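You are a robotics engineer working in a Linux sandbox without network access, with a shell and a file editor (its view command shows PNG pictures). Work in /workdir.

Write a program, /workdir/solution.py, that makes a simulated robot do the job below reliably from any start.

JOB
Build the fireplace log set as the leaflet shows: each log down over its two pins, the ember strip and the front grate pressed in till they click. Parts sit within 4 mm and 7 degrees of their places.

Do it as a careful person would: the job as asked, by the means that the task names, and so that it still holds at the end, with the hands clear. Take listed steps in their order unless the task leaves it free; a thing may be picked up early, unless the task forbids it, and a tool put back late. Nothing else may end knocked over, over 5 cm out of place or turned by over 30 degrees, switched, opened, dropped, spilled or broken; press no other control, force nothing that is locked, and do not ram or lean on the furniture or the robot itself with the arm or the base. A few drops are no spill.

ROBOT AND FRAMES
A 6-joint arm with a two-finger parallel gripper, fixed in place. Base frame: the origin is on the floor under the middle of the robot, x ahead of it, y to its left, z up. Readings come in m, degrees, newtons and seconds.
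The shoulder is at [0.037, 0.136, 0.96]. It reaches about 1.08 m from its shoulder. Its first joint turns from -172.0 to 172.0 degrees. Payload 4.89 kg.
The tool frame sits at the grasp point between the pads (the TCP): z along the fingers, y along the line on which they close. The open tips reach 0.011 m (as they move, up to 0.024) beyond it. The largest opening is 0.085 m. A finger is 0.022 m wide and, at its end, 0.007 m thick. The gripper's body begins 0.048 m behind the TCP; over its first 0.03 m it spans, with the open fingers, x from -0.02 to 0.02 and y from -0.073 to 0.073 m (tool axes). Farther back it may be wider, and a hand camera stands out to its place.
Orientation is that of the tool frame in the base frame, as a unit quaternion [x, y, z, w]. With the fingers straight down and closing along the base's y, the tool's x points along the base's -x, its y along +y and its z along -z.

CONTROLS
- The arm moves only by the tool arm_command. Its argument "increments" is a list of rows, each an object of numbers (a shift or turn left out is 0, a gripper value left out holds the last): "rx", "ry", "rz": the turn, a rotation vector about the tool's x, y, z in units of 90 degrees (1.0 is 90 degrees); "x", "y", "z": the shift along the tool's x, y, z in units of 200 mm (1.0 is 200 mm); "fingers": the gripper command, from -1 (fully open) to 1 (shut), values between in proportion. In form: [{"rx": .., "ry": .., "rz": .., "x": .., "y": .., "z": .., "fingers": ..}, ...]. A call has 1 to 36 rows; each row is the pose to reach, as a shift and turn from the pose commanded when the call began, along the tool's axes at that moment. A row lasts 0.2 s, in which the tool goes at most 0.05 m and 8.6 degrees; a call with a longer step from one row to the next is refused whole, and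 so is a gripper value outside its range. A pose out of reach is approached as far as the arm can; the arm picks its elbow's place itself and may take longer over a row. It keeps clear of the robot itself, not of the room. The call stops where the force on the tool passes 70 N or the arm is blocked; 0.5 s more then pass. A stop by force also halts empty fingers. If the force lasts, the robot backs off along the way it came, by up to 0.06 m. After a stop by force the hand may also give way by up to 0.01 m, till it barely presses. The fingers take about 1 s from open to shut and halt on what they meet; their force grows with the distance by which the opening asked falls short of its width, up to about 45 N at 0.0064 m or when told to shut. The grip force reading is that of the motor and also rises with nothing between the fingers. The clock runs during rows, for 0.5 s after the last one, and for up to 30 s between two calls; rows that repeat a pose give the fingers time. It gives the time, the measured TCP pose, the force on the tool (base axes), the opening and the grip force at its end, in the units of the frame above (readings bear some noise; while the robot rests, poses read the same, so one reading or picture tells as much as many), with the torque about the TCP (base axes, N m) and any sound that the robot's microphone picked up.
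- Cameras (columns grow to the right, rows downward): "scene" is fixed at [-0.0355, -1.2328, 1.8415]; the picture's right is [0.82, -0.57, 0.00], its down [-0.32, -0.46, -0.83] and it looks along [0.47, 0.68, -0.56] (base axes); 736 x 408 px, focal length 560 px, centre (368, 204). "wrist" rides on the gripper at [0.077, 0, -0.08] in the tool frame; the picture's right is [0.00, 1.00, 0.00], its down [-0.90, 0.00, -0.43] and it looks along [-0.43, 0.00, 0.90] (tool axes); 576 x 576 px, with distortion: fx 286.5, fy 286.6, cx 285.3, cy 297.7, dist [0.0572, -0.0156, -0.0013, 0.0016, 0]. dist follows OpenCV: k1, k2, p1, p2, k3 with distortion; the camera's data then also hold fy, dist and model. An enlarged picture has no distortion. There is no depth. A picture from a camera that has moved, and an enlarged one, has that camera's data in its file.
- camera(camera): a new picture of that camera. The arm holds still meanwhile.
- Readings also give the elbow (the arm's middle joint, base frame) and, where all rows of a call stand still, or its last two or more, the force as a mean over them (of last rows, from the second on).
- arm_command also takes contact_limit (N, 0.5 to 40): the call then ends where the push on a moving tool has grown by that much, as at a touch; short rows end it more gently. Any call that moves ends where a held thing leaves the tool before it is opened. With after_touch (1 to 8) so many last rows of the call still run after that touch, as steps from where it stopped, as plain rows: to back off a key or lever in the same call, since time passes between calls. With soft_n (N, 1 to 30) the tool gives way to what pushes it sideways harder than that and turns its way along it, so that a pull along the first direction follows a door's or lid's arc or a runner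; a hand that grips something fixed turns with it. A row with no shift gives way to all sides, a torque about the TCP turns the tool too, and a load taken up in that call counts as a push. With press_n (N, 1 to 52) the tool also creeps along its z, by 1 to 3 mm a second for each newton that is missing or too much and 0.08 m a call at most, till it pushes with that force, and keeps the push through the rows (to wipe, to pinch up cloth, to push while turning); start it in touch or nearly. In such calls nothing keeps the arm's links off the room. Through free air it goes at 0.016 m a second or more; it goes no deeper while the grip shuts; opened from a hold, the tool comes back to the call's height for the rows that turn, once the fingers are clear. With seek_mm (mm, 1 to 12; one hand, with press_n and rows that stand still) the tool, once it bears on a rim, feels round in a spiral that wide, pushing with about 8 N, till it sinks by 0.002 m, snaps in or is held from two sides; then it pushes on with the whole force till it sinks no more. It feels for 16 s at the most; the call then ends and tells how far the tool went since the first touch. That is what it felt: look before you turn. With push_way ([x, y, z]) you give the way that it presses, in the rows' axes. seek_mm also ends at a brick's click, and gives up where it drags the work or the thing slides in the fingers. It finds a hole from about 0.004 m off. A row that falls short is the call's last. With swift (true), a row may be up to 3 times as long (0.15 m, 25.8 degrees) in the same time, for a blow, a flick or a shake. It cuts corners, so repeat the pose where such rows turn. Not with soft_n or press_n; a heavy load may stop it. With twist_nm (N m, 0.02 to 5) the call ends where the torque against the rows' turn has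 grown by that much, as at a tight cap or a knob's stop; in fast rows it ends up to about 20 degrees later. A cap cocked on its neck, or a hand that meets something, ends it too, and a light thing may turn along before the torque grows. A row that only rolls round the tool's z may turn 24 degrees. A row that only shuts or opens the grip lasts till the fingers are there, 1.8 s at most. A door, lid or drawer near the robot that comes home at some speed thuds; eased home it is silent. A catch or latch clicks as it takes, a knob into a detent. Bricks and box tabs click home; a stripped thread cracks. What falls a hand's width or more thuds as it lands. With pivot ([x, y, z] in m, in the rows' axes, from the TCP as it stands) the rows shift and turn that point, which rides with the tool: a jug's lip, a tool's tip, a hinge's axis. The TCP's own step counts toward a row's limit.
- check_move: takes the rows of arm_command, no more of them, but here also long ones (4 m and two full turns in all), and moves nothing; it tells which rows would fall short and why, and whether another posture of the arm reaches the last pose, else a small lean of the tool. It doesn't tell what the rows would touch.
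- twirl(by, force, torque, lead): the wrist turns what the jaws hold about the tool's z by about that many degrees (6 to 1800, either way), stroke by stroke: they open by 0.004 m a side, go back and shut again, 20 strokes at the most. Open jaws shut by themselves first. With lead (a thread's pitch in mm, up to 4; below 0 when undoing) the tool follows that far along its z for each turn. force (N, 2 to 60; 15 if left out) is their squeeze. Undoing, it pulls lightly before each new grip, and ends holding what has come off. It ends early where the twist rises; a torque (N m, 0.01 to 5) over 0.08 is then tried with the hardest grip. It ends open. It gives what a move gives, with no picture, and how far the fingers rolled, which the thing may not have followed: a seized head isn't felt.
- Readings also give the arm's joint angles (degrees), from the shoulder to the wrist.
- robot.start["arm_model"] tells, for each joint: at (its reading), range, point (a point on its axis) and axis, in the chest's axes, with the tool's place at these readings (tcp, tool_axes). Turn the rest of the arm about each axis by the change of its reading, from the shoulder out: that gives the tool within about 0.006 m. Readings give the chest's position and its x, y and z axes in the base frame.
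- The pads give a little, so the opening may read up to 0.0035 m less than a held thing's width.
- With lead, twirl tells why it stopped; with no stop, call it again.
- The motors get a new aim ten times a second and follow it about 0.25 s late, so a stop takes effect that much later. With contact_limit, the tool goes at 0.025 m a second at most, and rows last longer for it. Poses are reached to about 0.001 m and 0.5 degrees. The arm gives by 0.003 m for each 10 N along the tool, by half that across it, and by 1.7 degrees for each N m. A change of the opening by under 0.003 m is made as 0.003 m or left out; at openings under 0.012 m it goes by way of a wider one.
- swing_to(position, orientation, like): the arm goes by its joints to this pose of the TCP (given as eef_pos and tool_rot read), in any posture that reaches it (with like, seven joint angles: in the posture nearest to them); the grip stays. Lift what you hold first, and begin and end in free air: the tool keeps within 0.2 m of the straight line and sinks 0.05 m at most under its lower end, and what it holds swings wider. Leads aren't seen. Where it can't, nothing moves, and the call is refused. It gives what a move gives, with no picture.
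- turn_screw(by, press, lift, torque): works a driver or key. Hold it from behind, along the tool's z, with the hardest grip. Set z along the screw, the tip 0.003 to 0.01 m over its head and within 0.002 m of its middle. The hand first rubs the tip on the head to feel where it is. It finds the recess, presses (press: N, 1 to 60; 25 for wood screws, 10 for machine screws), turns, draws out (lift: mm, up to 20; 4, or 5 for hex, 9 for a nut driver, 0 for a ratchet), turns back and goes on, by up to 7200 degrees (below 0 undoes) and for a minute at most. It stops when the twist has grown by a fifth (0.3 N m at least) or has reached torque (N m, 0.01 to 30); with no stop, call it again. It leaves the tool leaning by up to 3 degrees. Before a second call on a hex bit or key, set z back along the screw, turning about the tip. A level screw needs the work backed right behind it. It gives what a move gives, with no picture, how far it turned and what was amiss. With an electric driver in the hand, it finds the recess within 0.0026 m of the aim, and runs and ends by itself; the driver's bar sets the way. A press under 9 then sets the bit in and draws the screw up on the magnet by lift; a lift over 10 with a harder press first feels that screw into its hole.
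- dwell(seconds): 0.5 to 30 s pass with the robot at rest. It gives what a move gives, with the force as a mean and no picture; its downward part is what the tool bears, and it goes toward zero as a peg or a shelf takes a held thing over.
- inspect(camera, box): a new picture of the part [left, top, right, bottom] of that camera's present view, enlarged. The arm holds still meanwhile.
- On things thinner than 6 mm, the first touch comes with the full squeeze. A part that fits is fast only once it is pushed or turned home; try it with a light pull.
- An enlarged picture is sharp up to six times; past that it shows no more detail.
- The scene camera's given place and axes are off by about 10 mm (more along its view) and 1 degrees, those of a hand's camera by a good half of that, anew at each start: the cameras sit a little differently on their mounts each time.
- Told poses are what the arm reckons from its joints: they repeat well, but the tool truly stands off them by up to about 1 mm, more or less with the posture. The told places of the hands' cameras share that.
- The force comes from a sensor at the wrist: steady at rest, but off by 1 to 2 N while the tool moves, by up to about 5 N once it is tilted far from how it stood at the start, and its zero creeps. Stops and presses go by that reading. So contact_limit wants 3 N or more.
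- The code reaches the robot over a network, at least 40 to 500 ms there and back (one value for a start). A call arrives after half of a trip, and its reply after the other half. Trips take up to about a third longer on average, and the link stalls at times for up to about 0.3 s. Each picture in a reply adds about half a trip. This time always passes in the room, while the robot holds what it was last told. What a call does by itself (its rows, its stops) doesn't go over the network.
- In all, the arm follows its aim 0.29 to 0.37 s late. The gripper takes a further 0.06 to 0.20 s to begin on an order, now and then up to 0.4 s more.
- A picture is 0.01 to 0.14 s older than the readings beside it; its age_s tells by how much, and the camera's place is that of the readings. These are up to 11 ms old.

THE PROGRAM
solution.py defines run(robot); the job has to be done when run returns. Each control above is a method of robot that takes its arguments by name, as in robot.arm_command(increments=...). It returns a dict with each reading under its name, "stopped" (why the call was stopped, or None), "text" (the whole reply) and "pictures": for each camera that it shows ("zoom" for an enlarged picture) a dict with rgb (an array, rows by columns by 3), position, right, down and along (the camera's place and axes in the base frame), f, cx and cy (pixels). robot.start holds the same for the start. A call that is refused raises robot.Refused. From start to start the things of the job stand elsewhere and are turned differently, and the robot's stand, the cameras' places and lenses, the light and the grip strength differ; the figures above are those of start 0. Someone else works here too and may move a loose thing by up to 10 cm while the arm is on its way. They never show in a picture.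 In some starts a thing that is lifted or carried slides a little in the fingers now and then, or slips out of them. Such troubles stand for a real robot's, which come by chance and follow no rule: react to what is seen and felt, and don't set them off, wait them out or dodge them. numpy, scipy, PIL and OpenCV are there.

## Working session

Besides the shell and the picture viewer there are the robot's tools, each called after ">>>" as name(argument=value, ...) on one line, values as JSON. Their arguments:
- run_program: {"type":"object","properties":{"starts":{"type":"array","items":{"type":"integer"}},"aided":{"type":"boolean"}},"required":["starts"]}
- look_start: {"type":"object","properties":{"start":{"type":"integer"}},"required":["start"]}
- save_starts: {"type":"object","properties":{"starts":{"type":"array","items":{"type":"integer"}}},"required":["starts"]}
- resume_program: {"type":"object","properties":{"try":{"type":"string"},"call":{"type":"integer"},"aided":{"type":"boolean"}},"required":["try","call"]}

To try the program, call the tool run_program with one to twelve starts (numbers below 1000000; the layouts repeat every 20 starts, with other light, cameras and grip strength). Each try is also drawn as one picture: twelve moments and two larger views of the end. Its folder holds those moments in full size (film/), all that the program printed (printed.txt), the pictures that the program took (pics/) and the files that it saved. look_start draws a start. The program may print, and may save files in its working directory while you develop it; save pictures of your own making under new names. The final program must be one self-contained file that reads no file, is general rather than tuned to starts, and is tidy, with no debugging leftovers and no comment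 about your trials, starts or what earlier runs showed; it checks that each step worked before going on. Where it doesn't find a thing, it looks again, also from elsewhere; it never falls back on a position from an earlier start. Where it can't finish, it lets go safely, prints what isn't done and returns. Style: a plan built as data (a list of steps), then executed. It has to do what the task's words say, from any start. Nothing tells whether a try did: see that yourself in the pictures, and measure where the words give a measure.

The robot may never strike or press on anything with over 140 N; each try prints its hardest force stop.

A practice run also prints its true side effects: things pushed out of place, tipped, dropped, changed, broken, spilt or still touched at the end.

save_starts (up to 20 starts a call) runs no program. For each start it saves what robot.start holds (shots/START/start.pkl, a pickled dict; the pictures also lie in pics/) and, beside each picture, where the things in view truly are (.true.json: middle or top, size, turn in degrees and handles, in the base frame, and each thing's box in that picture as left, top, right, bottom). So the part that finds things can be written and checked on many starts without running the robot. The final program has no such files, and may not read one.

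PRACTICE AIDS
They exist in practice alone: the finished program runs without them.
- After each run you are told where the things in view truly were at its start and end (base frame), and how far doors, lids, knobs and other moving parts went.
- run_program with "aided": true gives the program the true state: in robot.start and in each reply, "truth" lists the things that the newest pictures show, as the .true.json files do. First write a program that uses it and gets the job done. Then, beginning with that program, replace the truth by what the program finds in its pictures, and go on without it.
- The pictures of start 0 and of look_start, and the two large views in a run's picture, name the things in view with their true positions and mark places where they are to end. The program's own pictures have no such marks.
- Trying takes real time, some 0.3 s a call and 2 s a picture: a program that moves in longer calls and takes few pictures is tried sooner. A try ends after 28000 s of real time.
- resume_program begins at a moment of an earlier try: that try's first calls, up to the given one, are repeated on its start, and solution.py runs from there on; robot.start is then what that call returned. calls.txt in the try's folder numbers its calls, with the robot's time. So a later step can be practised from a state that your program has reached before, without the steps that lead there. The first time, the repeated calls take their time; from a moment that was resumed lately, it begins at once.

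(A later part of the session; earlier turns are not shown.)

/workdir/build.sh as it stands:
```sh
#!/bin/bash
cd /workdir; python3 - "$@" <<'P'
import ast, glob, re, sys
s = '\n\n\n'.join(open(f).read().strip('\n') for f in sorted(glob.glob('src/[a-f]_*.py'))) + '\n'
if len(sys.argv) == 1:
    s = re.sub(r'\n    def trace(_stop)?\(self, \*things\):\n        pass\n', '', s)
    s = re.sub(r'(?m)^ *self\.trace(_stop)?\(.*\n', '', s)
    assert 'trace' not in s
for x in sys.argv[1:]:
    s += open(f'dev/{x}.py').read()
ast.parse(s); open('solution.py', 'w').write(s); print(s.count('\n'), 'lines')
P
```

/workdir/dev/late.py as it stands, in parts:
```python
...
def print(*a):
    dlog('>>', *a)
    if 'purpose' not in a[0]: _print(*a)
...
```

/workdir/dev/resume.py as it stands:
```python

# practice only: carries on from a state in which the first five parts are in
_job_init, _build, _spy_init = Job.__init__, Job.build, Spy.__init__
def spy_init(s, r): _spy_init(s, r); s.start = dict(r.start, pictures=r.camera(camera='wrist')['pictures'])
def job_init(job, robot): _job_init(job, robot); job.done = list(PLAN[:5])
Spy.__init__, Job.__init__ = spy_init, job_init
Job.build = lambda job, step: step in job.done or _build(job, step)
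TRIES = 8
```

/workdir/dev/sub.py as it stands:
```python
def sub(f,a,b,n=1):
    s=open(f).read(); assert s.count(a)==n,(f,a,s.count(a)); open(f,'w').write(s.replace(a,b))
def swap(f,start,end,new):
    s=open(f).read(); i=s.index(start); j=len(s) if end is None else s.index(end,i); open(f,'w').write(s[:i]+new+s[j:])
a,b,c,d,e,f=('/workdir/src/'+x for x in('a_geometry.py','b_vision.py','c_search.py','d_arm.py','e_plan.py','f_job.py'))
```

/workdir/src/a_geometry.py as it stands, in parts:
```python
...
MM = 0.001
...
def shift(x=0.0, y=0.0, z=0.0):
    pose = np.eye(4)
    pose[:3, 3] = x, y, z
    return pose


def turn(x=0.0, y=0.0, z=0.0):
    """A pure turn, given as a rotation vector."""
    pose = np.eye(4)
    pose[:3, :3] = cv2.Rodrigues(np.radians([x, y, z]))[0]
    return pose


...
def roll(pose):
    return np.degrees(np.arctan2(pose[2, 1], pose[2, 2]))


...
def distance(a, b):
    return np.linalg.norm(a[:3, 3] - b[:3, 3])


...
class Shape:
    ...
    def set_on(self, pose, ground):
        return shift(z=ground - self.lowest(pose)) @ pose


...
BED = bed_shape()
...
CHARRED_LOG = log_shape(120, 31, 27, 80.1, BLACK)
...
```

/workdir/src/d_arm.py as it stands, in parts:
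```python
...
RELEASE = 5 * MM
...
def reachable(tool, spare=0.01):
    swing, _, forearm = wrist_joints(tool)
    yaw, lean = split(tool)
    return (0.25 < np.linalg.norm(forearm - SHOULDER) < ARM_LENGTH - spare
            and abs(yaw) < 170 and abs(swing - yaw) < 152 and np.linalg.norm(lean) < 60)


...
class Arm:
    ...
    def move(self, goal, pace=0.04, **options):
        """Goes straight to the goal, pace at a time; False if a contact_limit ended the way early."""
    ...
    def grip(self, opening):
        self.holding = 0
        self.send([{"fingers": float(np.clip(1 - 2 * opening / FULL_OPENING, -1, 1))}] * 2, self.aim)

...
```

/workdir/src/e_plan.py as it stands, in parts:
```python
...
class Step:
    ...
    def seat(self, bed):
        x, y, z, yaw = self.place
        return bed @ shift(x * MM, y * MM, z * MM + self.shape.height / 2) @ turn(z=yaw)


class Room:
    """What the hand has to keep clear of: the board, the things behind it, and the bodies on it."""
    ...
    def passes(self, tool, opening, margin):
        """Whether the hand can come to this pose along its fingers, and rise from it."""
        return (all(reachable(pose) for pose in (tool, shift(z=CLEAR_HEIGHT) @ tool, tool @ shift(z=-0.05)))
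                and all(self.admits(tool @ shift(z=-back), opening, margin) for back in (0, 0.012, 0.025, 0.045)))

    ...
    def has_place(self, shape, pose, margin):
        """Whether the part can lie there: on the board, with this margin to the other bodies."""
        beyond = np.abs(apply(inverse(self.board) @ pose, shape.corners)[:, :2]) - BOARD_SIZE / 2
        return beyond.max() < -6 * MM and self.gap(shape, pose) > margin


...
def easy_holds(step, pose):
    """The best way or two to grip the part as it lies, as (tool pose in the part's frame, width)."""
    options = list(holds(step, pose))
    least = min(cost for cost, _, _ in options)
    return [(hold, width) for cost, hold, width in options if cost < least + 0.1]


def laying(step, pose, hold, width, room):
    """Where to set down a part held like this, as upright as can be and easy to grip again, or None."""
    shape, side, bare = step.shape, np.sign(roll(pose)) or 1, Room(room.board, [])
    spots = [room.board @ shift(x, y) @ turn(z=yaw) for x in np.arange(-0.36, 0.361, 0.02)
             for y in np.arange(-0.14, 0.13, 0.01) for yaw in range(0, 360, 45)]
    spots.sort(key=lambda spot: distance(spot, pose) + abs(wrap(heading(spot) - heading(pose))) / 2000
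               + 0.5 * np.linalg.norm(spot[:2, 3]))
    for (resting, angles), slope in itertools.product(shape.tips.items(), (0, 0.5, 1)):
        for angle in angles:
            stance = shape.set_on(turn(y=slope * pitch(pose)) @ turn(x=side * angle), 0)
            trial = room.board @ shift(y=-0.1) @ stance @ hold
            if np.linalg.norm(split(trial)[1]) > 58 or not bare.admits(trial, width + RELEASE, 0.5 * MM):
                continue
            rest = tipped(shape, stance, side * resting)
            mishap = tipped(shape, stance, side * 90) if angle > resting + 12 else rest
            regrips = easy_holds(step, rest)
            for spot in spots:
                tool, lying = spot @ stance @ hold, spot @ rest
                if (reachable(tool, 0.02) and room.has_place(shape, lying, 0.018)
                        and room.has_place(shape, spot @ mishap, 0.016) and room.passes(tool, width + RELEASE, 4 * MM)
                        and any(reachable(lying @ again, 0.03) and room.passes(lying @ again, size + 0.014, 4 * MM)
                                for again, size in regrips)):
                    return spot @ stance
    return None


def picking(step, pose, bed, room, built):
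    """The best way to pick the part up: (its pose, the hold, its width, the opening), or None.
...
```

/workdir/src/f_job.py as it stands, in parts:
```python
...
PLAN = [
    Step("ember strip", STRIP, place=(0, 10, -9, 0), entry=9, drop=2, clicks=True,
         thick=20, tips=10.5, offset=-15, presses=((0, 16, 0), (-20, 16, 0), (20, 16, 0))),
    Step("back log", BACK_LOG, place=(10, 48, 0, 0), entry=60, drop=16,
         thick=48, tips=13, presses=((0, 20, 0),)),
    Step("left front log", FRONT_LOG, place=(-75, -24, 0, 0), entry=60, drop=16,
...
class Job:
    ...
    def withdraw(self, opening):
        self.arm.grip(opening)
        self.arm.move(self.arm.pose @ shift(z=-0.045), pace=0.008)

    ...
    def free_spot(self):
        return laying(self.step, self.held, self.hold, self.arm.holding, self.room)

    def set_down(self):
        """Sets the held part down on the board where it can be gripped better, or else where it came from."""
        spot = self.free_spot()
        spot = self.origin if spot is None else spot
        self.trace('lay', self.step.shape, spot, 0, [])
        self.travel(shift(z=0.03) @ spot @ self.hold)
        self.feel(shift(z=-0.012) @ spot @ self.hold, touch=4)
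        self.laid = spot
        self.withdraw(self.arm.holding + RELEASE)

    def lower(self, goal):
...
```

```bash
cd /workdir/dev; python3 - <<'P'
from sub import *
sub(e,'''    """Where to set down a part held like this, as upright as can be and easy to grip again, or None."""
''','''    """Where to set down a part held like this, as upright as can be and easy to grip again, or None.

    Gives its pose, and the shift with which the open hand follows a log that rolls on from there.
    """
''')
sub(e,'''            regrips = easy_holds(step, rest)
            for spot in spots:
                tool, lying = spot @ stance @ hold, spot @ rest
                if (reachable(tool, 0.02) and room.has_place(shape, lying, 0.018)
                        and room.has_place(shape, spot @ mishap, 0.016) and room.passes(tool, width + RELEASE, 4 * MM)
                        and any(reachable(lying @ again, 0.03) and room.passes(lying @ again, size + 0.014, 4 * MM)
                                for again, size in regrips)):
                    return spot @ stance
''','''            regrips, rolling = easy_holds(step, rest), 1.2 * (rest - stance)[1, 3] * bool(len(shape.holes))
            for spot in spots:
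                tool, lying, drift = spot @ stance @ hold, spot @ rest, shift(*rolling * spot[:3, 1])
                if (reachable(tool, 0.02) and room.has_place(shape, lying, 0.018)
                        and room.has_place(shape, spot @ mishap, 0.016)
                        and all(room.passes(hand, width + RELEASE, 4 * MM) for hand in (tool, drift @ tool))
                        and any(reachable(lying @ again, 0.03) and room.passes(lying @ again, size + 0.014, 4 * MM)
                                for again, size in regrips)):
                    return spot @ stance, drift
''')
sub(f,'''        spot = self.free_spot()
        spot = self.origin if spot is None else spot
''','''        spot, drift = self.free_spot() or (self.origin, shift())
''')
sub(f,'''        self.laid = spot
        self.withdraw(self.arm.holding + RELEASE)
''','''        self.laid, opening = spot, self.arm.holding + RELEASE
        if distance(drift, shift()) > 1 * MM:
            self.arm.grip(opening)
            self.arm.move(drift @ self.arm.pose, pace=1.5 * MM)
        self.withdraw(opening)
''')
P
cd ..; ./build.sh overlay resume; awk 'length>120' src/*.py; cat dev/lib.py; cat > dev/t26.py <<'P'
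from lib import *
bed=shift(.828,-.022,.77)@turn(z=-86); board=bed@shift(z=-.02)
built=[(BED,bed)]+[(s.shape,s.seat(bed)) for s in PLAN[:5]]
room=Room(board,built); step=PLAN[5]
for r in (0,49,-49,90,131,-131,180):
    pose=CHARRED_LOG.set_on(shift(.78,-.28,0)@turn(z=4)@turn(x=r),.75)
    p,hold,width,_=picking(step,pose,bed,room,room)
    spot,drift=laying(step,p,hold,width,room)
    tool=spot@hold
    print(r,'->',round(roll(spot)),'drift',(drift[:3,3]/MM).round(1),'fingers point',tool[:3,2].round(2))
P
cd dev; python3 t26.py
```

```text
1739 lines
import glob,pickle,sys,time
for f in sorted(glob.glob('/workdir/src/[a-f]_*.py')): exec(compile(open(f).read(),f,'exec'))
np.set_printoptions(precision=2, suppress=True, linewidth=170)
def load(f): return pickle.load(open(f,'rb'))
def board_points(bed): return apply(bed,np.c_[np.mgrid[-.39:.39:.006,-.15:.15:.006].reshape(2,-1).T,np.full(130*50,-.02)])
def pic(f,mount,bed=None):
    d=load(f); p=Picture(d,d['eef'],d['grip'],mount); p.raw=d
    if bed is not None: p.balance(board_points(bed))
    return p
SH={'log bed':BED,'back log':BACK_LOG,'front log':FRONT_LOG,'birch log':BIRCH_LOG,'charred log':CHARRED_LOG,'ember strip':STRIP,'front grate':GRATE}
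def draw(p,items,size=None):
    im=(255*np.clip(p.rgb[...,::-1],0,1)**.7).astype(np.uint8).copy()
    for shape,pose in items:
        pts=apply(pose,outline(shape,apply(inverse(pose),p.eye))[0]); h=p.hidden(pts,[])
        for uv,hh in zip(p.project(pts),h):
            if np.abs(uv).max()<3000: cv2.circle(im,tuple(np.round(uv*8).astype(int)),10,(255,0,0) if hh else (0,255,0),-1,cv2.LINE_AA,3)
    return im if size is None else cv2.resize(im,(size,size),interpolation=cv2.INTER_AREA)
def grid(ims,cols,f='/workdir/pics/m.png'):
    ims=list(ims)
    while len(ims)%cols: ims.append(ims[0]*0)
    cv2.imwrite(f,np.vstack([np.hstack(ims[i:i+cols]) for i in range(0,len(ims),cols)]))
STARTS=[40,41,44,45,46,47,52,53,55,56]
def rec(f):
    d=load(f); m=Mount(); m.error=d['error']; m.wood=d['wood']
    d['P']=[]
    for r in d['pictures']:
        p=Picture(r,r['eef'],r['grip'],m); p.raw=r; p.balance(apply(d['bed']@shift(z=-.02),BARE_WOOD)); d['P'].append(p)
    d['built']=[(SH[n],p) for n,p in d['built']]; d['loose']=[(SH[n],p) for n,p in d['loose']]
    if 'name' in d: d['shape']=SH[d['name']]
    return d
0 -> 0 drift [-0.  0.  0.] fingers point [ 0.  0. -1.]
49 -> 22 drift [-0.5  6.7  0. ] fingers point [ 0.03 -0.45 -0.89]
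-49 -> -22 drift [ 0.5 -6.7 -0. ] fingers point [-0.03  0.45 -0.89]
90 -> 62 drift [-0.3  4.8  0. ] fingers point [ 0.03 -0.47 -0.88]
131 -> 104 drift [-0.3  4.5  0. ] fingers point [ 0.03 -0.45 -0.89]
-131 -> -104 drift [ 0.3 -4.5 -0. ] fingers point [-0.03  0.45 -0.89]
180 -> 146 drift [-0.3  4.1  0. ] fingers point [ 0.04 -0.56 -0.83]
```

```bash
cd /workdir/dev; python3 - <<'P'
from sub import *
sub(f,'self.arm.move(drift @ self.arm.pose, pace=1.5 * MM)','self.arm.move(shift(z=0.5 * MM) @ drift @ self.arm.pose, pace=1.5 * MM)')
P
cd ..; sed -i 's/^TRIES = 8/TRIES = 12/' dev/resume.py; ./build.sh overlay resume
```

```text
1739 lines
```

>>> resume_program(try="runs/042_start403", call=300, aided=true)

```text
start 403: the program ran to its end; ended at 846 s after 170 calls; force stops 0; side effects: none; picture: runs/045_start403/film.png
truly, at the start (base frame, m): log bed middle [0.828, -0.022, 0.79], turned -86.0 degrees; back log middle [0.806, 0.327, 0.77], turned 4.0 degrees; front log middle [0.736, 0.238, 0.77], turned 4.0 degrees; front log middle [0.892, 0.237, 0.77], turned 4.0 degrees; birch log middle [0.871, -0.235, 0.764], turned 4.0 degrees; charred log middle [0.816, -0.309, 0.764], turned 4.0 degrees; ember strip middle [0.706, -0.03, 0.763], turned -86.0 degrees; front grate middle [0.85, -0.377, 0.776], turned 4.0 degrees
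truly, at the end (base frame, m): log bed middle [0.828, -0.022, 0.79], turned -86.0 degrees; back log middle [0.877, -0.029, 0.79], turned -86.0 degrees; front log middle [0.808, -0.099, 0.79], turned -86.0 degrees; front log middle [0.8, 0.051, 0.79], turned -85.0 degrees; birch log middle [0.835, 0.061, 0.824], turned -34.0 degrees; charred log middle [0.843, -0.079, 0.824], turned -23.0 degrees; ember strip middle [0.838, -0.022, 0.774], turned -86.0 degrees; front grate middle [0.765, -0.026, 0.787], turned -86.0 degrees; plywood board middle [0.828, -0.022, 0.746], turned -86.0 degrees
charred log: it slipped out of the fingers
The log set is built.
```

```bash
cd /workdir; grep -v "survey\| bed log\|  left" runs/045_start403/dev.txt | cut -c1-170
```

```text
15 581s found log bed 0.70 [0. 0. 0.] h0.0 p0.0 r0.0  | err [ 0.2 -1.2  1.4] -0.7 tilt 0
32 609s examine charred log 1.84 [332.  -31.5  -5.6] h90.0 p-0.1 r163.1  | err [-0.1 -0.5  0.7] -0.7 tilt 162
38 622s examine front grate 1.58 [355.1   1.  -12.1] h89.9 p0.0 r-0.0  | err [-0.2 -0.6  0.8] -0.8 tilt 0
41 627s last front grate 1.78 [355.2   1.2 -12.1] h89.9 p0.0 r-0.0  | err [ 0.  -0.7  0.8] -0.7 tilt 0
46 636s grasp front grate 0.00 [355.1   1.  -12.1] h89.9 p0.0 r-0.0  | err [-0.2 -0.6  0.8] -0.8 tilt 0
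48 639s held front grate 0.78 [354.6   0.5  17.7] h89.9 p0.3 r0.0 slid [-0.1 -0.  -0.1] [ 0.   0.2 -0.1] w6.3 | err [-0.7 -0.2  0.6] 0.2 tilt 0
48 639s lay front grate 0.00 [280.  -20.  -12.2] h90.0 p0.0 r-0.0 
52   feel 11.9 F [-0.2  0.7  0.7] tool [280.1 -49.4  32. ] h90.1 p-0.6 r-0.0 w 6.3
69 673s examine charred log 1.91 [335.3 -31.7  -6.7] h89.8 p0.0 r179.1  | err [ 0.  -0.8  0.6] 0.1 tilt 180
72 679s last charred log 1.94 [335.4 -31.3  -6.7] h90.0 p0.0 r179.1  | err [ 0.4 -0.8  0.6] 0.3 tilt 180
77 688s grasp charred log 0.00 [335.3 -31.7  -6.7] h89.8 p0.0 r179.1  | err [0.  0.2 0.6] 0.1 tilt 180
79 691s held charred log 0.95 [335.4 -31.4  22.7] h89.8 p0.1 r179.1 slid [-0. -0.  0.] [ 0.  -0.1  0. ] w30.7 | err [0.3 0.1 1. ] 0.1 tilt 180
79 691s lay charred log 0.00 [220.  -80.   -4.5] h90.0 p0.0 r144.0 
   call 81 695.9 ['heard: thud', 'stopped in row 8: the held thing left the tool; the commanded pose is now the measured one']
>> charred log: it slipped out of the fingers
94 716s examine charred log 1.85 [166.3 -90.7  -6.4] h63.6 p0.0 r-0.0  | err [ 0.3 -0.5  0.9] -0.1 tilt 0
97 720s last charred log 1.96 [166.5 -90.9  -6.4] h63.6 p0.0 r-0.0  | err [ 0.  -0.6  0.9] -0.1 tilt 0
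102 730s grasp charred log 0.00 [166.3 -90.7  -6.4] h63.6 p0.0 r-0.0  | err [ 0.3 -0.5  0.9] -0.1 tilt 0
104 733s held charred log 0.92 [166.7 -91.7  23. ] h63.5 p0.1 r-0.0 slid [-0.  -0.  -0.1] [-0.   0.1 -0.1] w30.7 | err [-0.7 -0.9  1.3] -0.2 tilt 0
107 737s held charred log 0.88 [57.2 12.2 93.8] h64.1 p-0.2 r0.2 slid [0. 0. 0.] [ 0. -0. -0.] w30.7 | err [-0.4 -0.6  1.2] 0.4 tilt 0
116 754s seated charred log 0.85 [57.6 11.9 53.6] h63.6 p-0.3 r0.1  | err [ 0.4 -1.   1. ] -0.0 tilt 0
127 768s examine front grate 1.57 [283.1 -19.4 -12.1] h90.8 p0.0 r-0.0  | err [ 0.3 -0.9  0.8] 0.1 tilt 0
130 772s last front grate 1.87 [283.2 -19.3 -12.1] h90.8 p0.0 r-0.0  | err [ 0.3 -1.   0.8] 0.1 tilt 0
135 781s grasp front grate 0.00 [283.1 -19.4 -12.1] h90.8 p0.0 r-0.0  | err [ 0.3 -0.9  0.8] 0.1 tilt 0
137 784s held front grate 0.91 [282.8 -19.9  17.9] h90.7 p0.3 r-0.0 slid [-0.1 -0.  -0.1] [-0.   0.1 -0.1] w6.3 | err [-0.2 -0.6  0.8] 0.0 tilt 0
141 792s held front grate 0.79 [  -0.1 -107.3   28.2] h0.1 p0.3 r0.1 slid [0. 0. 0.] [ 0.  0. -0.] w6.3 | err [-0.  -0.4  1.2] -0.6 tilt 0
161   feel 5.8 F [ 1.  -0.3  0.3] tool [-14.8 -63.1  58. ] h89.8 p0.1 r-0.4 w 0.0
   call 166 838.8 ['heard: snap']
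>> The log set is built.
cpu 30
```

View /workdir/runs/045_start403/film.png

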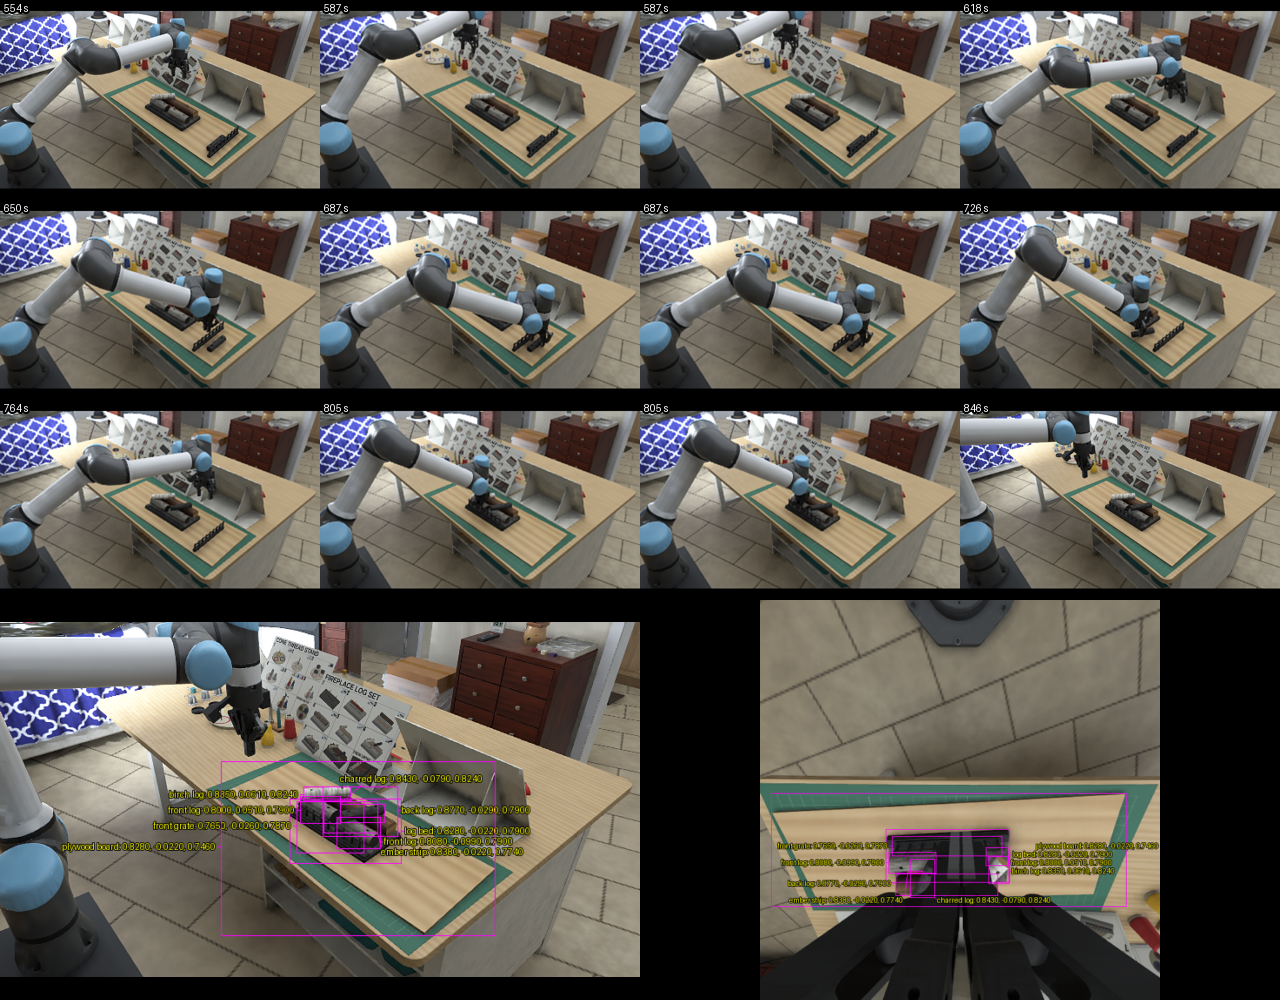

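```bash
cd /workdir; sed -n 378,394p runs/044_start403/calls.txt
```

```text
378 689.7 s inspect
379 692.3 s arm_command
380 692.4 s inspect
381 695.1 s arm_command
382 697.5 s arm_command
383 699.2 s arm_command
384 701.7 s arm_command
385 703.0 s arm_command
386 705.4 s arm_command
387 707.3 s arm_command
388 708.8 s arm_command
389 712.2 s arm_command
390 712.2 s inspect
391 715.4 s arm_command
392 715.4 s inspect
393 720.4 s arm_command
394 720.5 s inspect
```

>>> resume_program(try="runs/044_start403", call=390, aided=true)

```text
start 403: the program ran to its end; ended at 1339 s after 340 calls; force stops 0; side effects: none; picture: runs/046_start403/film.png
truly, at the start (base frame, m): log bed middle [0.828, -0.022, 0.79], turned -86.0 degrees; back log middle [0.806, 0.327, 0.77], turned 4.0 degrees; front log middle [0.736, 0.238, 0.77], turned 4.0 degrees; front log middle [0.892, 0.237, 0.77], turned 4.0 degrees; birch log middle [0.871, -0.235, 0.764], turned 4.0 degrees; charred log middle [0.816, -0.309, 0.764], turned 4.0 degrees; ember strip middle [0.706, -0.03, 0.763], turned -86.0 degrees; front grate middle [0.85, -0.377, 0.776], turned 4.0 degrees
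truly, at the end (base frame, m): log bed middle [0.828, -0.023, 0.79], turned -86.0 degrees; back log middle [0.877, -0.029, 0.79], turned -86.0 degrees; front log middle [0.808, -0.099, 0.79], turned -86.0 degrees; front log middle [0.8, 0.05, 0.79], turned -85.0 degrees; birch log middle [0.835, 0.06, 0.824], turned -34.0 degrees; charred log middle [0.844, -0.08, 0.824], turned -23.0 degrees; ember strip middle [0.838, -0.022, 0.774], turned -86.0 degrees; front grate middle [0.765, -0.026, 0.787], turned 94.0 degrees; plywood board middle [0.828, -0.022, 0.746], turned -86.0 degrees
front grate: it slipped out of the fingers
The log set is built.
```

```bash
cd /workdir; grep "examine\| lay \|>>\|call\|seated\|feel" runs/046_start403/dev.txt | cut -c1-170
```

```text
26 758s examine charred log 1.87 [310.5 -31.   -6.9] h89.2 p0.0 r179.7  | err [-0.2 -1.1  0.3] -0.4 tilt 180
36 777s lay charred log 0.00 [310.5 -31.   -6.9] h89.2 p0.0 r179.7 
40   feel 12.0 F [ 1.  -0.8  0.3] tool [310.7 -31.   13.9] h89.0 p-0.1 r-0.0 w 30.7
54 808s examine charred log 1.87 [311.  -30.8  -7.1] h88.9 p0.0 r179.7  | err [-0.  -0.6  0.1] 0.3 tilt 180
64 827s lay charred log 0.00 [300.  -50.   -4.4] h90.0 p0.0 r146.0 
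68   feel 11.7 F [ 1.   0.1 -0.1] tool [287.7 -49.6  13.4] h90.3 p-0.2 r-33.7 w 30.7
84 861s examine charred log 1.89 [296.  -50.3  -5. ] h90.2 p0.0 r133.6  | err [-0.3 -0.7  1.2] -0.4 tilt 131
94 883s lay charred log 0.00 [320.  -80.   -4.4] h90.0 p0.0 r106.0 
98   feel 13.6 F [ 0.2  0.8 -0.5] tool [311.1 -79.7  13.7] h90.4 p-0.2 r-27.5 w 29.6
114 918s examine charred log 1.84 [315.2 -80.2  -4.4] h90.2 p-0.0 r94.4  | err [-0.  -0.7  0.8] -0.4 tilt 90
124 936s lay charred log 0.00 [300.  -80.   -4.6] h90.0 p0.0 r64.0 
128   feel 15.0 F [0.4 0.2 0.4] tool [290.6 -79.7  15.2] h90.3 p0.1 r-30.5 w 26.6
144 970s examine charred log 1.91 [299.2 -79.8  -4.9] h90.3 p0.0 r49.2  | err [-0.6 -0.7  1.3] -0.3 tilt 49
154 989s lay charred log 0.00 [320.  -80.   -4.5] h90.0 p0.0 r22.0 
158   feel 12.0 F [0.  0.1 0.1] tool [311.2 -79.6  12.7] h90.2 p-0.2 r-27.6 w 30.0
174 1024s examine charred log 1.89 [315.7 -79.6  -6.1] h90.1 p0.0 r0.2  | err [-0.4 -0.2  1.1] -0.5 tilt 0
196 1066s seated charred log 0.87 [57.9 12.3 54.1] h63.8 p-0.3 r0.1  | err [ 0.  -0.4  1.4] 0.2 tilt 0
207 1080s examine front grate 1.46 [222. -52. -11.] h90.1 p0.0 r-98.0  | err [ 0.5 -0.6  1.8] -0.5 tilt 98
217 1102s lay front grate 0.00 [240. -30. -11.] h-135.0 p0.0 r-98.0 
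226   feel 12.2 F [0.  0.4 0.6] tool [248.4 -38.5   9. ] h134.9 p39.7 r-0.4 w 5.9
240 1144s examine front grate 1.49 [240.4 -30.3 -11. ] h45.0 p-0.0 r98.0  | err [-0.2 -1.2  1.7] -0.6 tilt 98
250 1167s lay front grate 0.00 [280.  -50.  -12.1] h135.0 p0.0 r-0.0 
   call 252 1172.5 ['heard: thud', 'stopped in row 12: the held thing left the tool; the commanded pose is now the measured one']
>> front grate: it slipped out of the fingers
265 1193s examine front grate 1.48 [290.1 -63.5 -11. ] h79.9 p0.0 r98.0  | err [ 0.1 -1.   1.8] 0.3 tilt 98
280 1222s lay front grate 0.00 [280.  -50.  -12.1] h135.0 p0.0 r-0.0 
284   feel 12.3 F [ 0.2 -0.1 -2.4] tool [285.8 -86.3  16.3] h45.0 p-48.3 r0.0 w 5.9
298 1257s examine front grate 1.47 [281.2 -49.1 -12.1] h134.7 p0.0 r-0.0  | err [-0.  -0.9  0.7] 0.1 tilt 0
332   feel 5.6 F [ 1.2 -0.4  0.7] tool [-15.  -62.6  57.9] h90.2 p0.1 r-0.1 w 0.0
   call 337 1333.5 ['heard: snap']
>> The log set is built.
```

```bash
cd /workdir; ./build.sh; awk 'length>120' solution.py; cp solution.py dev/clean_047.py; md5sum solution.py; mkdir -p src_ctx8; cp src/*.py src_ctx8/; python3 -m pyflakes solution.py 2>&1 | head; grep -n "truth\|open(\|pickle\|trace" solution.py; cat dev/check.py
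```

```text
1651 lines
3d3e98cc014447ca41c8282759f653ed  solution.py
python3.13: No module named pyflakes
# Checks reported true end places (typed in from run replies) against the leaflet's places.
import sys, numpy as np
SEATS = dict(back=[(10,48,790,0)], front=[(-75,-24,790,0),(75,-24,790,0)], birch=[(-82.5,12,824,52.63)],
             charred=[(57.5,12,824,64.08)], strip=[(0,10,774,0)], grate=[(0,-63,787,0)])
NAMES = ['back','front','front','birch','charred','strip','grate']
for line in sys.stdin:
    if not line.strip(): continue
    start, rest = line.split(':')
    rows = [np.array(r.split(), float) for r in rest.split(';')]
    bed, a = rows[0], np.radians(rows[0][3]); R = np.array([[np.cos(a), np.sin(a)], [-np.sin(a), np.cos(a)]])
    worst = []
    for n, r in zip(NAMES, rows[1:]):
        p = np.r_[R @ (r[:2] - bed[:2]), r[2]]
        worst.append(min((np.linalg.norm(p - s[:3]), abs((r[3] - bed[3] - s[3] + 90) % 180 - 90), n) for s in SEATS[n]))
    print(start, 'worst shift %.1f mm (%s)' % (max(worst)[0], max(worst)[2]), 'worst turn %.1f deg' % max(w[1] for w in worst), len(worst), 'parts')
```

>>> run_program(starts=[410,411,412,413,414,415,416,417,418,419])

```text
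start 410: the program ran to its end; ended at 612 s after 315 calls; force stops 0; side effects: none; picture: runs/047_start410/film.png
truly, at the start (base frame, m): log bed middle [0.709, -0.124, 0.79], turned -89.0 degrees; back log middle [0.705, 0.226, 0.77], turned 1.0 degrees; front log middle [0.631, 0.14, 0.77], turned 1.0 degrees; front log middle [0.786, 0.132, 0.77], turned 1.0 degrees; birch log middle [0.741, -0.338, 0.764], turned 1.0 degrees; charred log middle [0.682, -0.409, 0.764], turned 1.0 degrees; ember strip middle [0.587, -0.125, 0.763], turned -89.0 degrees; front grate middle [0.712, -0.479, 0.776], turned 1.0 degrees
truly, at the end (base frame, m): log bed middle [0.709, -0.124, 0.79], turned -89.0 degrees; back log middle [0.758, -0.134, 0.79], turned -89.0 degrees; front log middle [0.686, -0.199, 0.79], turned -90.0 degrees; front log middle [0.685, -0.049, 0.79], turned -88.0 degrees; birch log middle [0.721, -0.041, 0.824], turned -37.0 degrees; charred log middle [0.721, -0.181, 0.824], turned -25.0 degrees; ember strip middle [0.719, -0.124, 0.774], turned -89.0 degrees; front grate middle [0.646, -0.125, 0.787], turned -89.0 degrees; plywood board middle [0.709, -0.124, 0.746], turned -89.0 degrees
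right front log: it slipped out of the fingers
The log set is built.

start 411: the program ran to its end; ended at 557 s after 286 calls; force stops 0; side effects: none; picture: runs/047_start411/film.png
truly, at the start (base frame, m): log bed middle [0.808, -0.12, 0.79], turned -90.0 degrees; back log middle [0.811, 0.23, 0.77], turned 0.0 degrees; front log middle [0.735, 0.146, 0.77], turned 0.0 degrees; front log middle [0.89, 0.134, 0.77], turned 0.0 degrees; birch log middle [0.836, -0.335, 0.764], turned 0.0 degrees; charred log middle [0.776, -0.405, 0.764], turned 0.0 degrees; ember strip middle [0.686, -0.119, 0.763], turned -90.0 degrees; front grate middle [0.805, -0.475, 0.776], turned 0.0 degrees
truly, at the end (base frame, m): log bed middle [0.808, -0.12, 0.79], turned -90.0 degrees; back log middle [0.857, -0.131, 0.79], turned -90.0 degrees; front log middle [0.785, -0.046, 0.79], turned -89.0 degrees; front log middle [0.783, -0.195, 0.79], turned -91.0 degrees; birch log middle [0.821, -0.038, 0.824], turned -37.0 degrees; charred log middle [0.82, -0.179, 0.824], turned -27.0 degrees; ember strip middle [0.818, -0.12, 0.774], turned -90.0 degrees; front grate middle [0.745, -0.12, 0.787], turned -90.0 degrees
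The log set is built.

start 412: the program ran to its end; ended at 645 s after 335 calls; force stops 0; side effects: none; picture: runs/047_start412/film.png
truly, at the start (base frame, m): log bed middle [0.831, -0.172, 0.79], turned -87.0 degrees; back log middle [0.814, 0.177, 0.77], turned 3.0 degrees; front log middle [0.743, 0.089, 0.77], turned 3.0 degrees; front log middle [0.899, 0.086, 0.77], turned 3.0 degrees; birch log middle [0.871, -0.386, 0.764], turned 3.0 degrees; charred log middle [0.815, -0.459, 0.764], turned 3.0 degrees; ember strip middle [0.726, -0.169, 0.76], turned -86.0 degrees; front grate middle [0.848, -0.527, 0.776], turned 3.0 degrees
truly, at the end (base frame, m): log bed middle [0.831, -0.173, 0.79], turned -87.0 degrees; back log middle [0.88, -0.18, 0.79], turned -87.0 degrees; front log middle [0.804, -0.099, 0.79], turned -86.0 degrees; front log middle [0.81, -0.249, 0.79], turned -87.0 degrees; birch log middle [0.839, -0.089, 0.824], turned -35.0 degrees; charred log middle [0.846, -0.229, 0.824], turned -23.0 degrees; ember strip middle [0.841, -0.172, 0.774], turned 93.0 degrees; front grate middle [0.768, -0.176, 0.787], turned -87.0 degrees
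back log: it was moved
The log set is built.

start 413: the program ran to its end; ended at 614 s after 315 calls; force stops 0; side effects: none; picture: runs/047_start413/film.png
truly, at the start (base frame, m): log bed middle [0.764, -0.103, 0.79], turned -89.0 degrees; back log middle [0.756, 0.247, 0.77], turned 1.0 degrees; front log middle [0.683, 0.16, 0.77], turned 1.0 degrees; front log middle [0.838, 0.154, 0.77], turned 1.0 degrees; birch log middle [0.798, -0.317, 0.764], turned 1.0 degrees; charred log middle [0.74, -0.388, 0.764], turned 1.0 degrees; ember strip middle [0.636, -0.08, 0.76], turned -77.0 degrees; front grate middle [0.772, -0.458, 0.776], turned 1.0 degrees
truly, at the end (base frame, m): log bed middle [0.764, -0.103, 0.79], turned -89.0 degrees; back log middle [0.812, -0.112, 0.79], turned -89.0 degrees; front log middle [0.741, -0.179, 0.79], turned -89.0 degrees; front log middle [0.738, -0.028, 0.79], turned -87.0 degrees; birch log middle [0.773, -0.02, 0.824], turned -36.0 degrees; charred log middle [0.777, -0.16, 0.824], turned -24.0 degrees; ember strip middle [0.774, -0.103, 0.774], turned 91.0 degrees; front grate middle [0.701, -0.104, 0.787], turned -89.0 degrees; plywood board middle [0.764, -0.103, 0.746], turned -89.0 degrees
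The log set is built.

start 414: the program ran to its end; ended at 561 s after 287 calls; force stops 0; side effects: none; picture: runs/047_start414/film.png
truly, at the start (base frame, m): log bed middle [0.82, -0.11, 0.79], turned -91.0 degrees; back log middle [0.826, 0.277, 0.77], turned 171.0 degrees; front log middle [0.751, 0.156, 0.77], turned -1.0 degrees; front log middle [0.905, 0.143, 0.77], turned -1.0 degrees; birch log middle [0.846, -0.326, 0.764], turned -1.0 degrees; charred log middle [0.785, -0.395, 0.764], turned -1.0 degrees; ember strip middle [0.699, -0.108, 0.763], turned -91.0 degrees; front grate middle [0.814, -0.465, 0.776], turned -1.0 degrees
truly, at the end (base frame, m): log bed middle [0.821, -0.11, 0.79], turned -91.0 degrees; back log middle [0.869, -0.122, 0.79], turned 89.0 degrees; front log middle [0.798, -0.036, 0.79], turned -90.0 degrees; front log middle [0.795, -0.186, 0.79], turned -91.0 degrees; birch log middle [0.834, -0.028, 0.824], turned -39.0 degrees; charred log middle [0.831, -0.169, 0.824], turned -27.0 degrees; ember strip middle [0.831, -0.111, 0.774], turned -91.0 degrees; front grate middle [0.758, -0.109, 0.787], turned -91.0 degrees
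The log set is built.

start 415: the program ran to its end; ended at 736 s after 342 calls; force stops 0; side effects: none; picture: runs/047_start415/film.png
truly, at the start (base frame, m): log bed middle [0.822, -0.104, 0.79], turned -91.0 degrees; back log middle [0.826, 0.246, 0.77], turned -1.0 degrees; front log middle [0.75, 0.162, 0.77], turned -1.0 degrees; front log middle [0.905, 0.15, 0.77], turned -1.0 degrees; birch log middle [0.85, -0.319, 0.764], turned -1.0 degrees; charred log middle [0.789, -0.388, 0.764], turned -1.0 degrees; ember strip middle [0.684, -0.062, 0.76], turned -73.0 degrees; front grate middle [0.811, -0.471, 0.756], turned 164.0 degrees
truly, at the end (base frame, m): log bed middle [0.822, -0.104, 0.79], turned -91.0 degrees; back log middle [0.87, -0.115, 0.79], turned -90.0 degrees; front log middle [0.797, -0.179, 0.79], turned 89.0 degrees; front log middle [0.799, -0.029, 0.79], turned 91.0 degrees; birch log middle [0.835, -0.022, 0.824], turned -38.0 degrees; charred log middle [0.833, -0.162, 0.824], turned -27.0 degrees; ember strip middle [0.832, -0.104, 0.774], turned 89.0 degrees; front grate middle [0.759, -0.103, 0.787], turned 89.0 degrees
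The log set is built.

start 416: the program ran to its end; ended at 589 s after 314 calls; force stops 0; side effects: none; picture: runs/047_start416/film.png
truly, at the start (base frame, m): log bed middle [0.772, -0.071, 0.79], turned -90.0 degrees; back log middle [0.764, 0.32, 0.77], turned -175.0 degrees; front log middle [0.695, 0.193, 0.77], turned 0.0 degrees; front log middle [0.85, 0.184, 0.77], turned 0.0 degrees; birch log middle [0.803, -0.286, 0.764], turned 0.0 degrees; charred log middle [0.757, -0.354, 0.764], turned -23.0 degrees; ember strip middle [0.65, -0.072, 0.763], turned -90.0 degrees; front grate middle [0.774, -0.426, 0.776], turned 0.0 degrees; plywood board middle [0.772, -0.071, 0.746], turned -90.0 degrees
truly, at the end (base frame, m): log bed middle [0.772, -0.071, 0.79], turned -90.0 degrees; back log middle [0.82, -0.081, 0.79], turned 91.0 degrees; front log middle [0.748, -0.146, 0.79], turned -90.0 degrees; front log middle [0.747, 0.004, 0.79], turned -88.0 degrees; birch log middle [0.783, 0.011, 0.824], turned -37.0 degrees; charred log middle [0.783, -0.129, 0.824], turned -26.0 degrees; ember strip middle [0.782, -0.071, 0.774], turned -90.0 degrees; front grate middle [0.709, -0.072, 0.787], turned -90.0 degrees; plywood board middle [0.772, -0.071, 0.746], turned -90.0 degrees
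back log: it slipped out of the fingers
The log set is built.

start 417: the program ran to its end; ended at 859 s after 396 calls; force stops 0; side effects: none; picture: runs/047_start417/film.png
truly, at the start (base frame, m): log bed middle [0.719, -0.065, 0.79], turned -86.0 degrees; back log middle [0.696, 0.284, 0.77], turned 4.0 degrees; front log middle [0.627, 0.194, 0.77], turned 4.0 degrees; front log middle [0.782, 0.194, 0.77], turned 4.0 degrees; birch log middle [0.763, -0.278, 0.764], turned 4.0 degrees; charred log middle [0.708, -0.352, 0.764], turned 4.0 degrees; ember strip middle [0.598, -0.073, 0.763], turned -86.0 degrees; front grate middle [0.743, -0.419, 0.776], turned 4.0 degrees
truly, at the end (base frame, m): log bed middle [0.72, -0.065, 0.79], turned -86.0 degrees; back log middle [0.769, -0.072, 0.79], turned -86.0 degrees; front log middle [0.701, -0.142, 0.79], turned -86.0 degrees; front log middle [0.691, 0.008, 0.79], turned -85.0 degrees; birch log middle [0.727, 0.018, 0.824], turned -33.0 degrees; charred log middle [0.735, -0.122, 0.824], turned -22.0 degrees; ember strip middle [0.73, -0.065, 0.774], turned -86.0 degrees; front grate middle [0.657, -0.07, 0.787], turned -86.0 degrees; plywood board middle [0.719, -0.065, 0.746], turned -86.0 degrees
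left front log: it slipped out of the fingers
front grate: it slipped out of the fingers
The log set is built.

start 418: the program ran to its end; ended at 601 s after 326 calls; force stops 0; side effects: none; picture: runs/047_start418/film.png
truly, at the start (base frame, m): log bed middle [0.771, -0.127, 0.79], turned -89.0 degrees; back log middle [0.762, 0.223, 0.77], turned 1.0 degrees; front log middle [0.69, 0.136, 0.77], turned 1.0 degrees; front log middle [0.845, 0.13, 0.77], turned 1.0 degrees; birch log middle [0.807, -0.341, 0.764], turned 1.0 degrees; charred log middle [0.749, -0.413, 0.764], turned 1.0 degrees; ember strip middle [0.649, -0.13, 0.763], turned -89.0 degrees; front grate middle [0.78, -0.482, 0.776], turned 1.0 degrees
truly, at the end (base frame, m): log bed middle [0.772, -0.127, 0.79], turned -89.0 degrees; back log middle [0.82, -0.136, 0.79], turned -89.0 degrees; front log middle [0.749, -0.203, 0.79], turned -89.0 degrees; front log middle [0.746, -0.053, 0.79], turned -87.0 degrees; birch log middle [0.781, -0.045, 0.824], turned -36.0 degrees; charred log middle [0.785, -0.183, 0.824], turned -24.0 degrees; ember strip middle [0.782, -0.127, 0.774], turned -89.0 degrees; front grate middle [0.709, -0.129, 0.787], turned -89.0 degrees; plywood board middle [0.772, -0.127, 0.746], turned -89.0 degrees
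left front log: it was moved
The log set is built.

start 419: the program ran to its end; ended at 578 s after 316 calls; force stops 0; side effects: none; picture: runs/047_start419/film.png
truly, at the start (base frame, m): log bed middle [0.821, -0.104, 0.79], turned -87.0 degrees; back log middle [0.805, 0.246, 0.77], turned 3.0 degrees; front log middle [0.734, 0.158, 0.77], turned 3.0 degrees; front log middle [0.889, 0.155, 0.77], turned 3.0 degrees; birch log middle [0.86, -0.317, 0.764], turned 3.0 degrees; charred log middle [0.804, -0.39, 0.764], turned 3.0 degrees; ember strip middle [0.699, -0.109, 0.763], turned -87.0 degrees; front grate middle [0.837, -0.458, 0.776], turned 3.0 degrees
truly, at the end (base frame, m): log bed middle [0.821, -0.104, 0.79], turned -87.0 degrees; back log middle [0.87, -0.112, 0.79], turned -88.0 degrees; front log middle [0.8, -0.18, 0.79], turned -87.0 degrees; front log middle [0.794, -0.03, 0.79], turned -86.0 degrees; birch log middle [0.828, -0.021, 0.824], turned -35.0 degrees; charred log middle [0.835, -0.161, 0.824], turned -23.0 degrees; ember strip middle [0.831, -0.103, 0.774], turned -87.0 degrees; front grate middle [0.758, -0.107, 0.787], turned -88.0 degrees
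back log: it slipped out of the fingers
The log set is built.
```

```bash
cd /workdir; python3 dev/check.py <<'E'
410: 709 -124 790 -89; 758 -134 790 -89; 686 -199 790 -90; 685 -49 790 -88; 721 -41 824 -37; 721 -181 824 -25; 719 -124 774 -89; 646 -125 787 -89
411: 808 -120 790 -90; 857 -131 790 -90; 785 -46 790 -89; 783 -195 790 -91; 821 -38 824 -37; 820 -179 824 -27; 818 -120 774 -90; 745 -120 787 -90
412: 831 -173 790 -87; 880 -180 790 -87; 804 -99 790 -86; 810 -249 790 -87; 839 -89 824 -35; 846 -229 824 -23; 841 -172 774 93; 768 -176 787 -87
413: 764 -103 790 -89; 812 -112 790 -89; 741 -179 790 -89; 738 -28 790 -87; 773 -20 824 -36; 777 -160 824 -24; 774 -103 774 91; 701 -104 787 -89
414: 821 -110 790 -91; 869 -122 790 89; 798 -36 790 -90; 795 -186 790 -91; 834 -28 824 -39; 831 -169 824 -27; 831 -111 774 -91; 758 -109 787 -91
415: 822 -104 790 -91; 870 -115 790 -90; 797 -179 790 89; 799 -29 790 91; 835 -22 824 -38; 833 -162 824 -27; 832 -104 774 89; 759 -103 787 89
416: 772 -71 790 -90; 820 -81 790 91; 748 -146 790 -90; 747 4 790 -88; 783 11 824 -37; 783 -129 824 -26; 782 -71 774 -90; 709 -72 787 -90
417: 720 -65 790 -86; 769 -72 790 -86; 701 -142 790 -86; 691 8 790 -85; 727 18 824 -33; 735 -122 824 -22; 730 -65 774 -86; 657 -70 787 -86
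418: 772 -127 790 -89; 820 -136 790 -89; 749 -203 790 -89; 746 -53 790 -87; 781 -45 824 -36; 785 -183 824 -24; 782 -127 774 -89; 709 -129 787 -89
419: 821 -104 790 -87; 870 -112 790 -88; 800 -180 790 -87; 794 -30 790 -86; 828 -21 824 -35; 835 -161 824 -23; 831 -103 774 -87; 758 -107 787 -88
E
```

```text
410 worst shift 1.5 mm (birch) worst turn 1.0 deg 7 parts
411 worst shift 1.5 mm (charred) worst turn 1.1 deg 7 parts
412 worst shift 1.0 mm (birch) worst turn 1.0 deg 7 parts
413 worst shift 1.6 mm (birch) worst turn 2.0 deg 7 parts
414 worst shift 1.6 mm (charred) worst turn 1.0 deg 7 parts
415 worst shift 0.5 mm (front) worst turn 2.0 deg 7 parts
416 worst shift 1.1 mm (charred) worst turn 2.0 deg 7 parts
417 worst shift 1.1 mm (charred) worst turn 1.0 deg 7 parts
418 worst shift 1.7 mm (birch) worst turn 2.0 deg 7 parts
419 worst shift 1.0 mm (charred) worst turn 1.0 deg 7 parts
```

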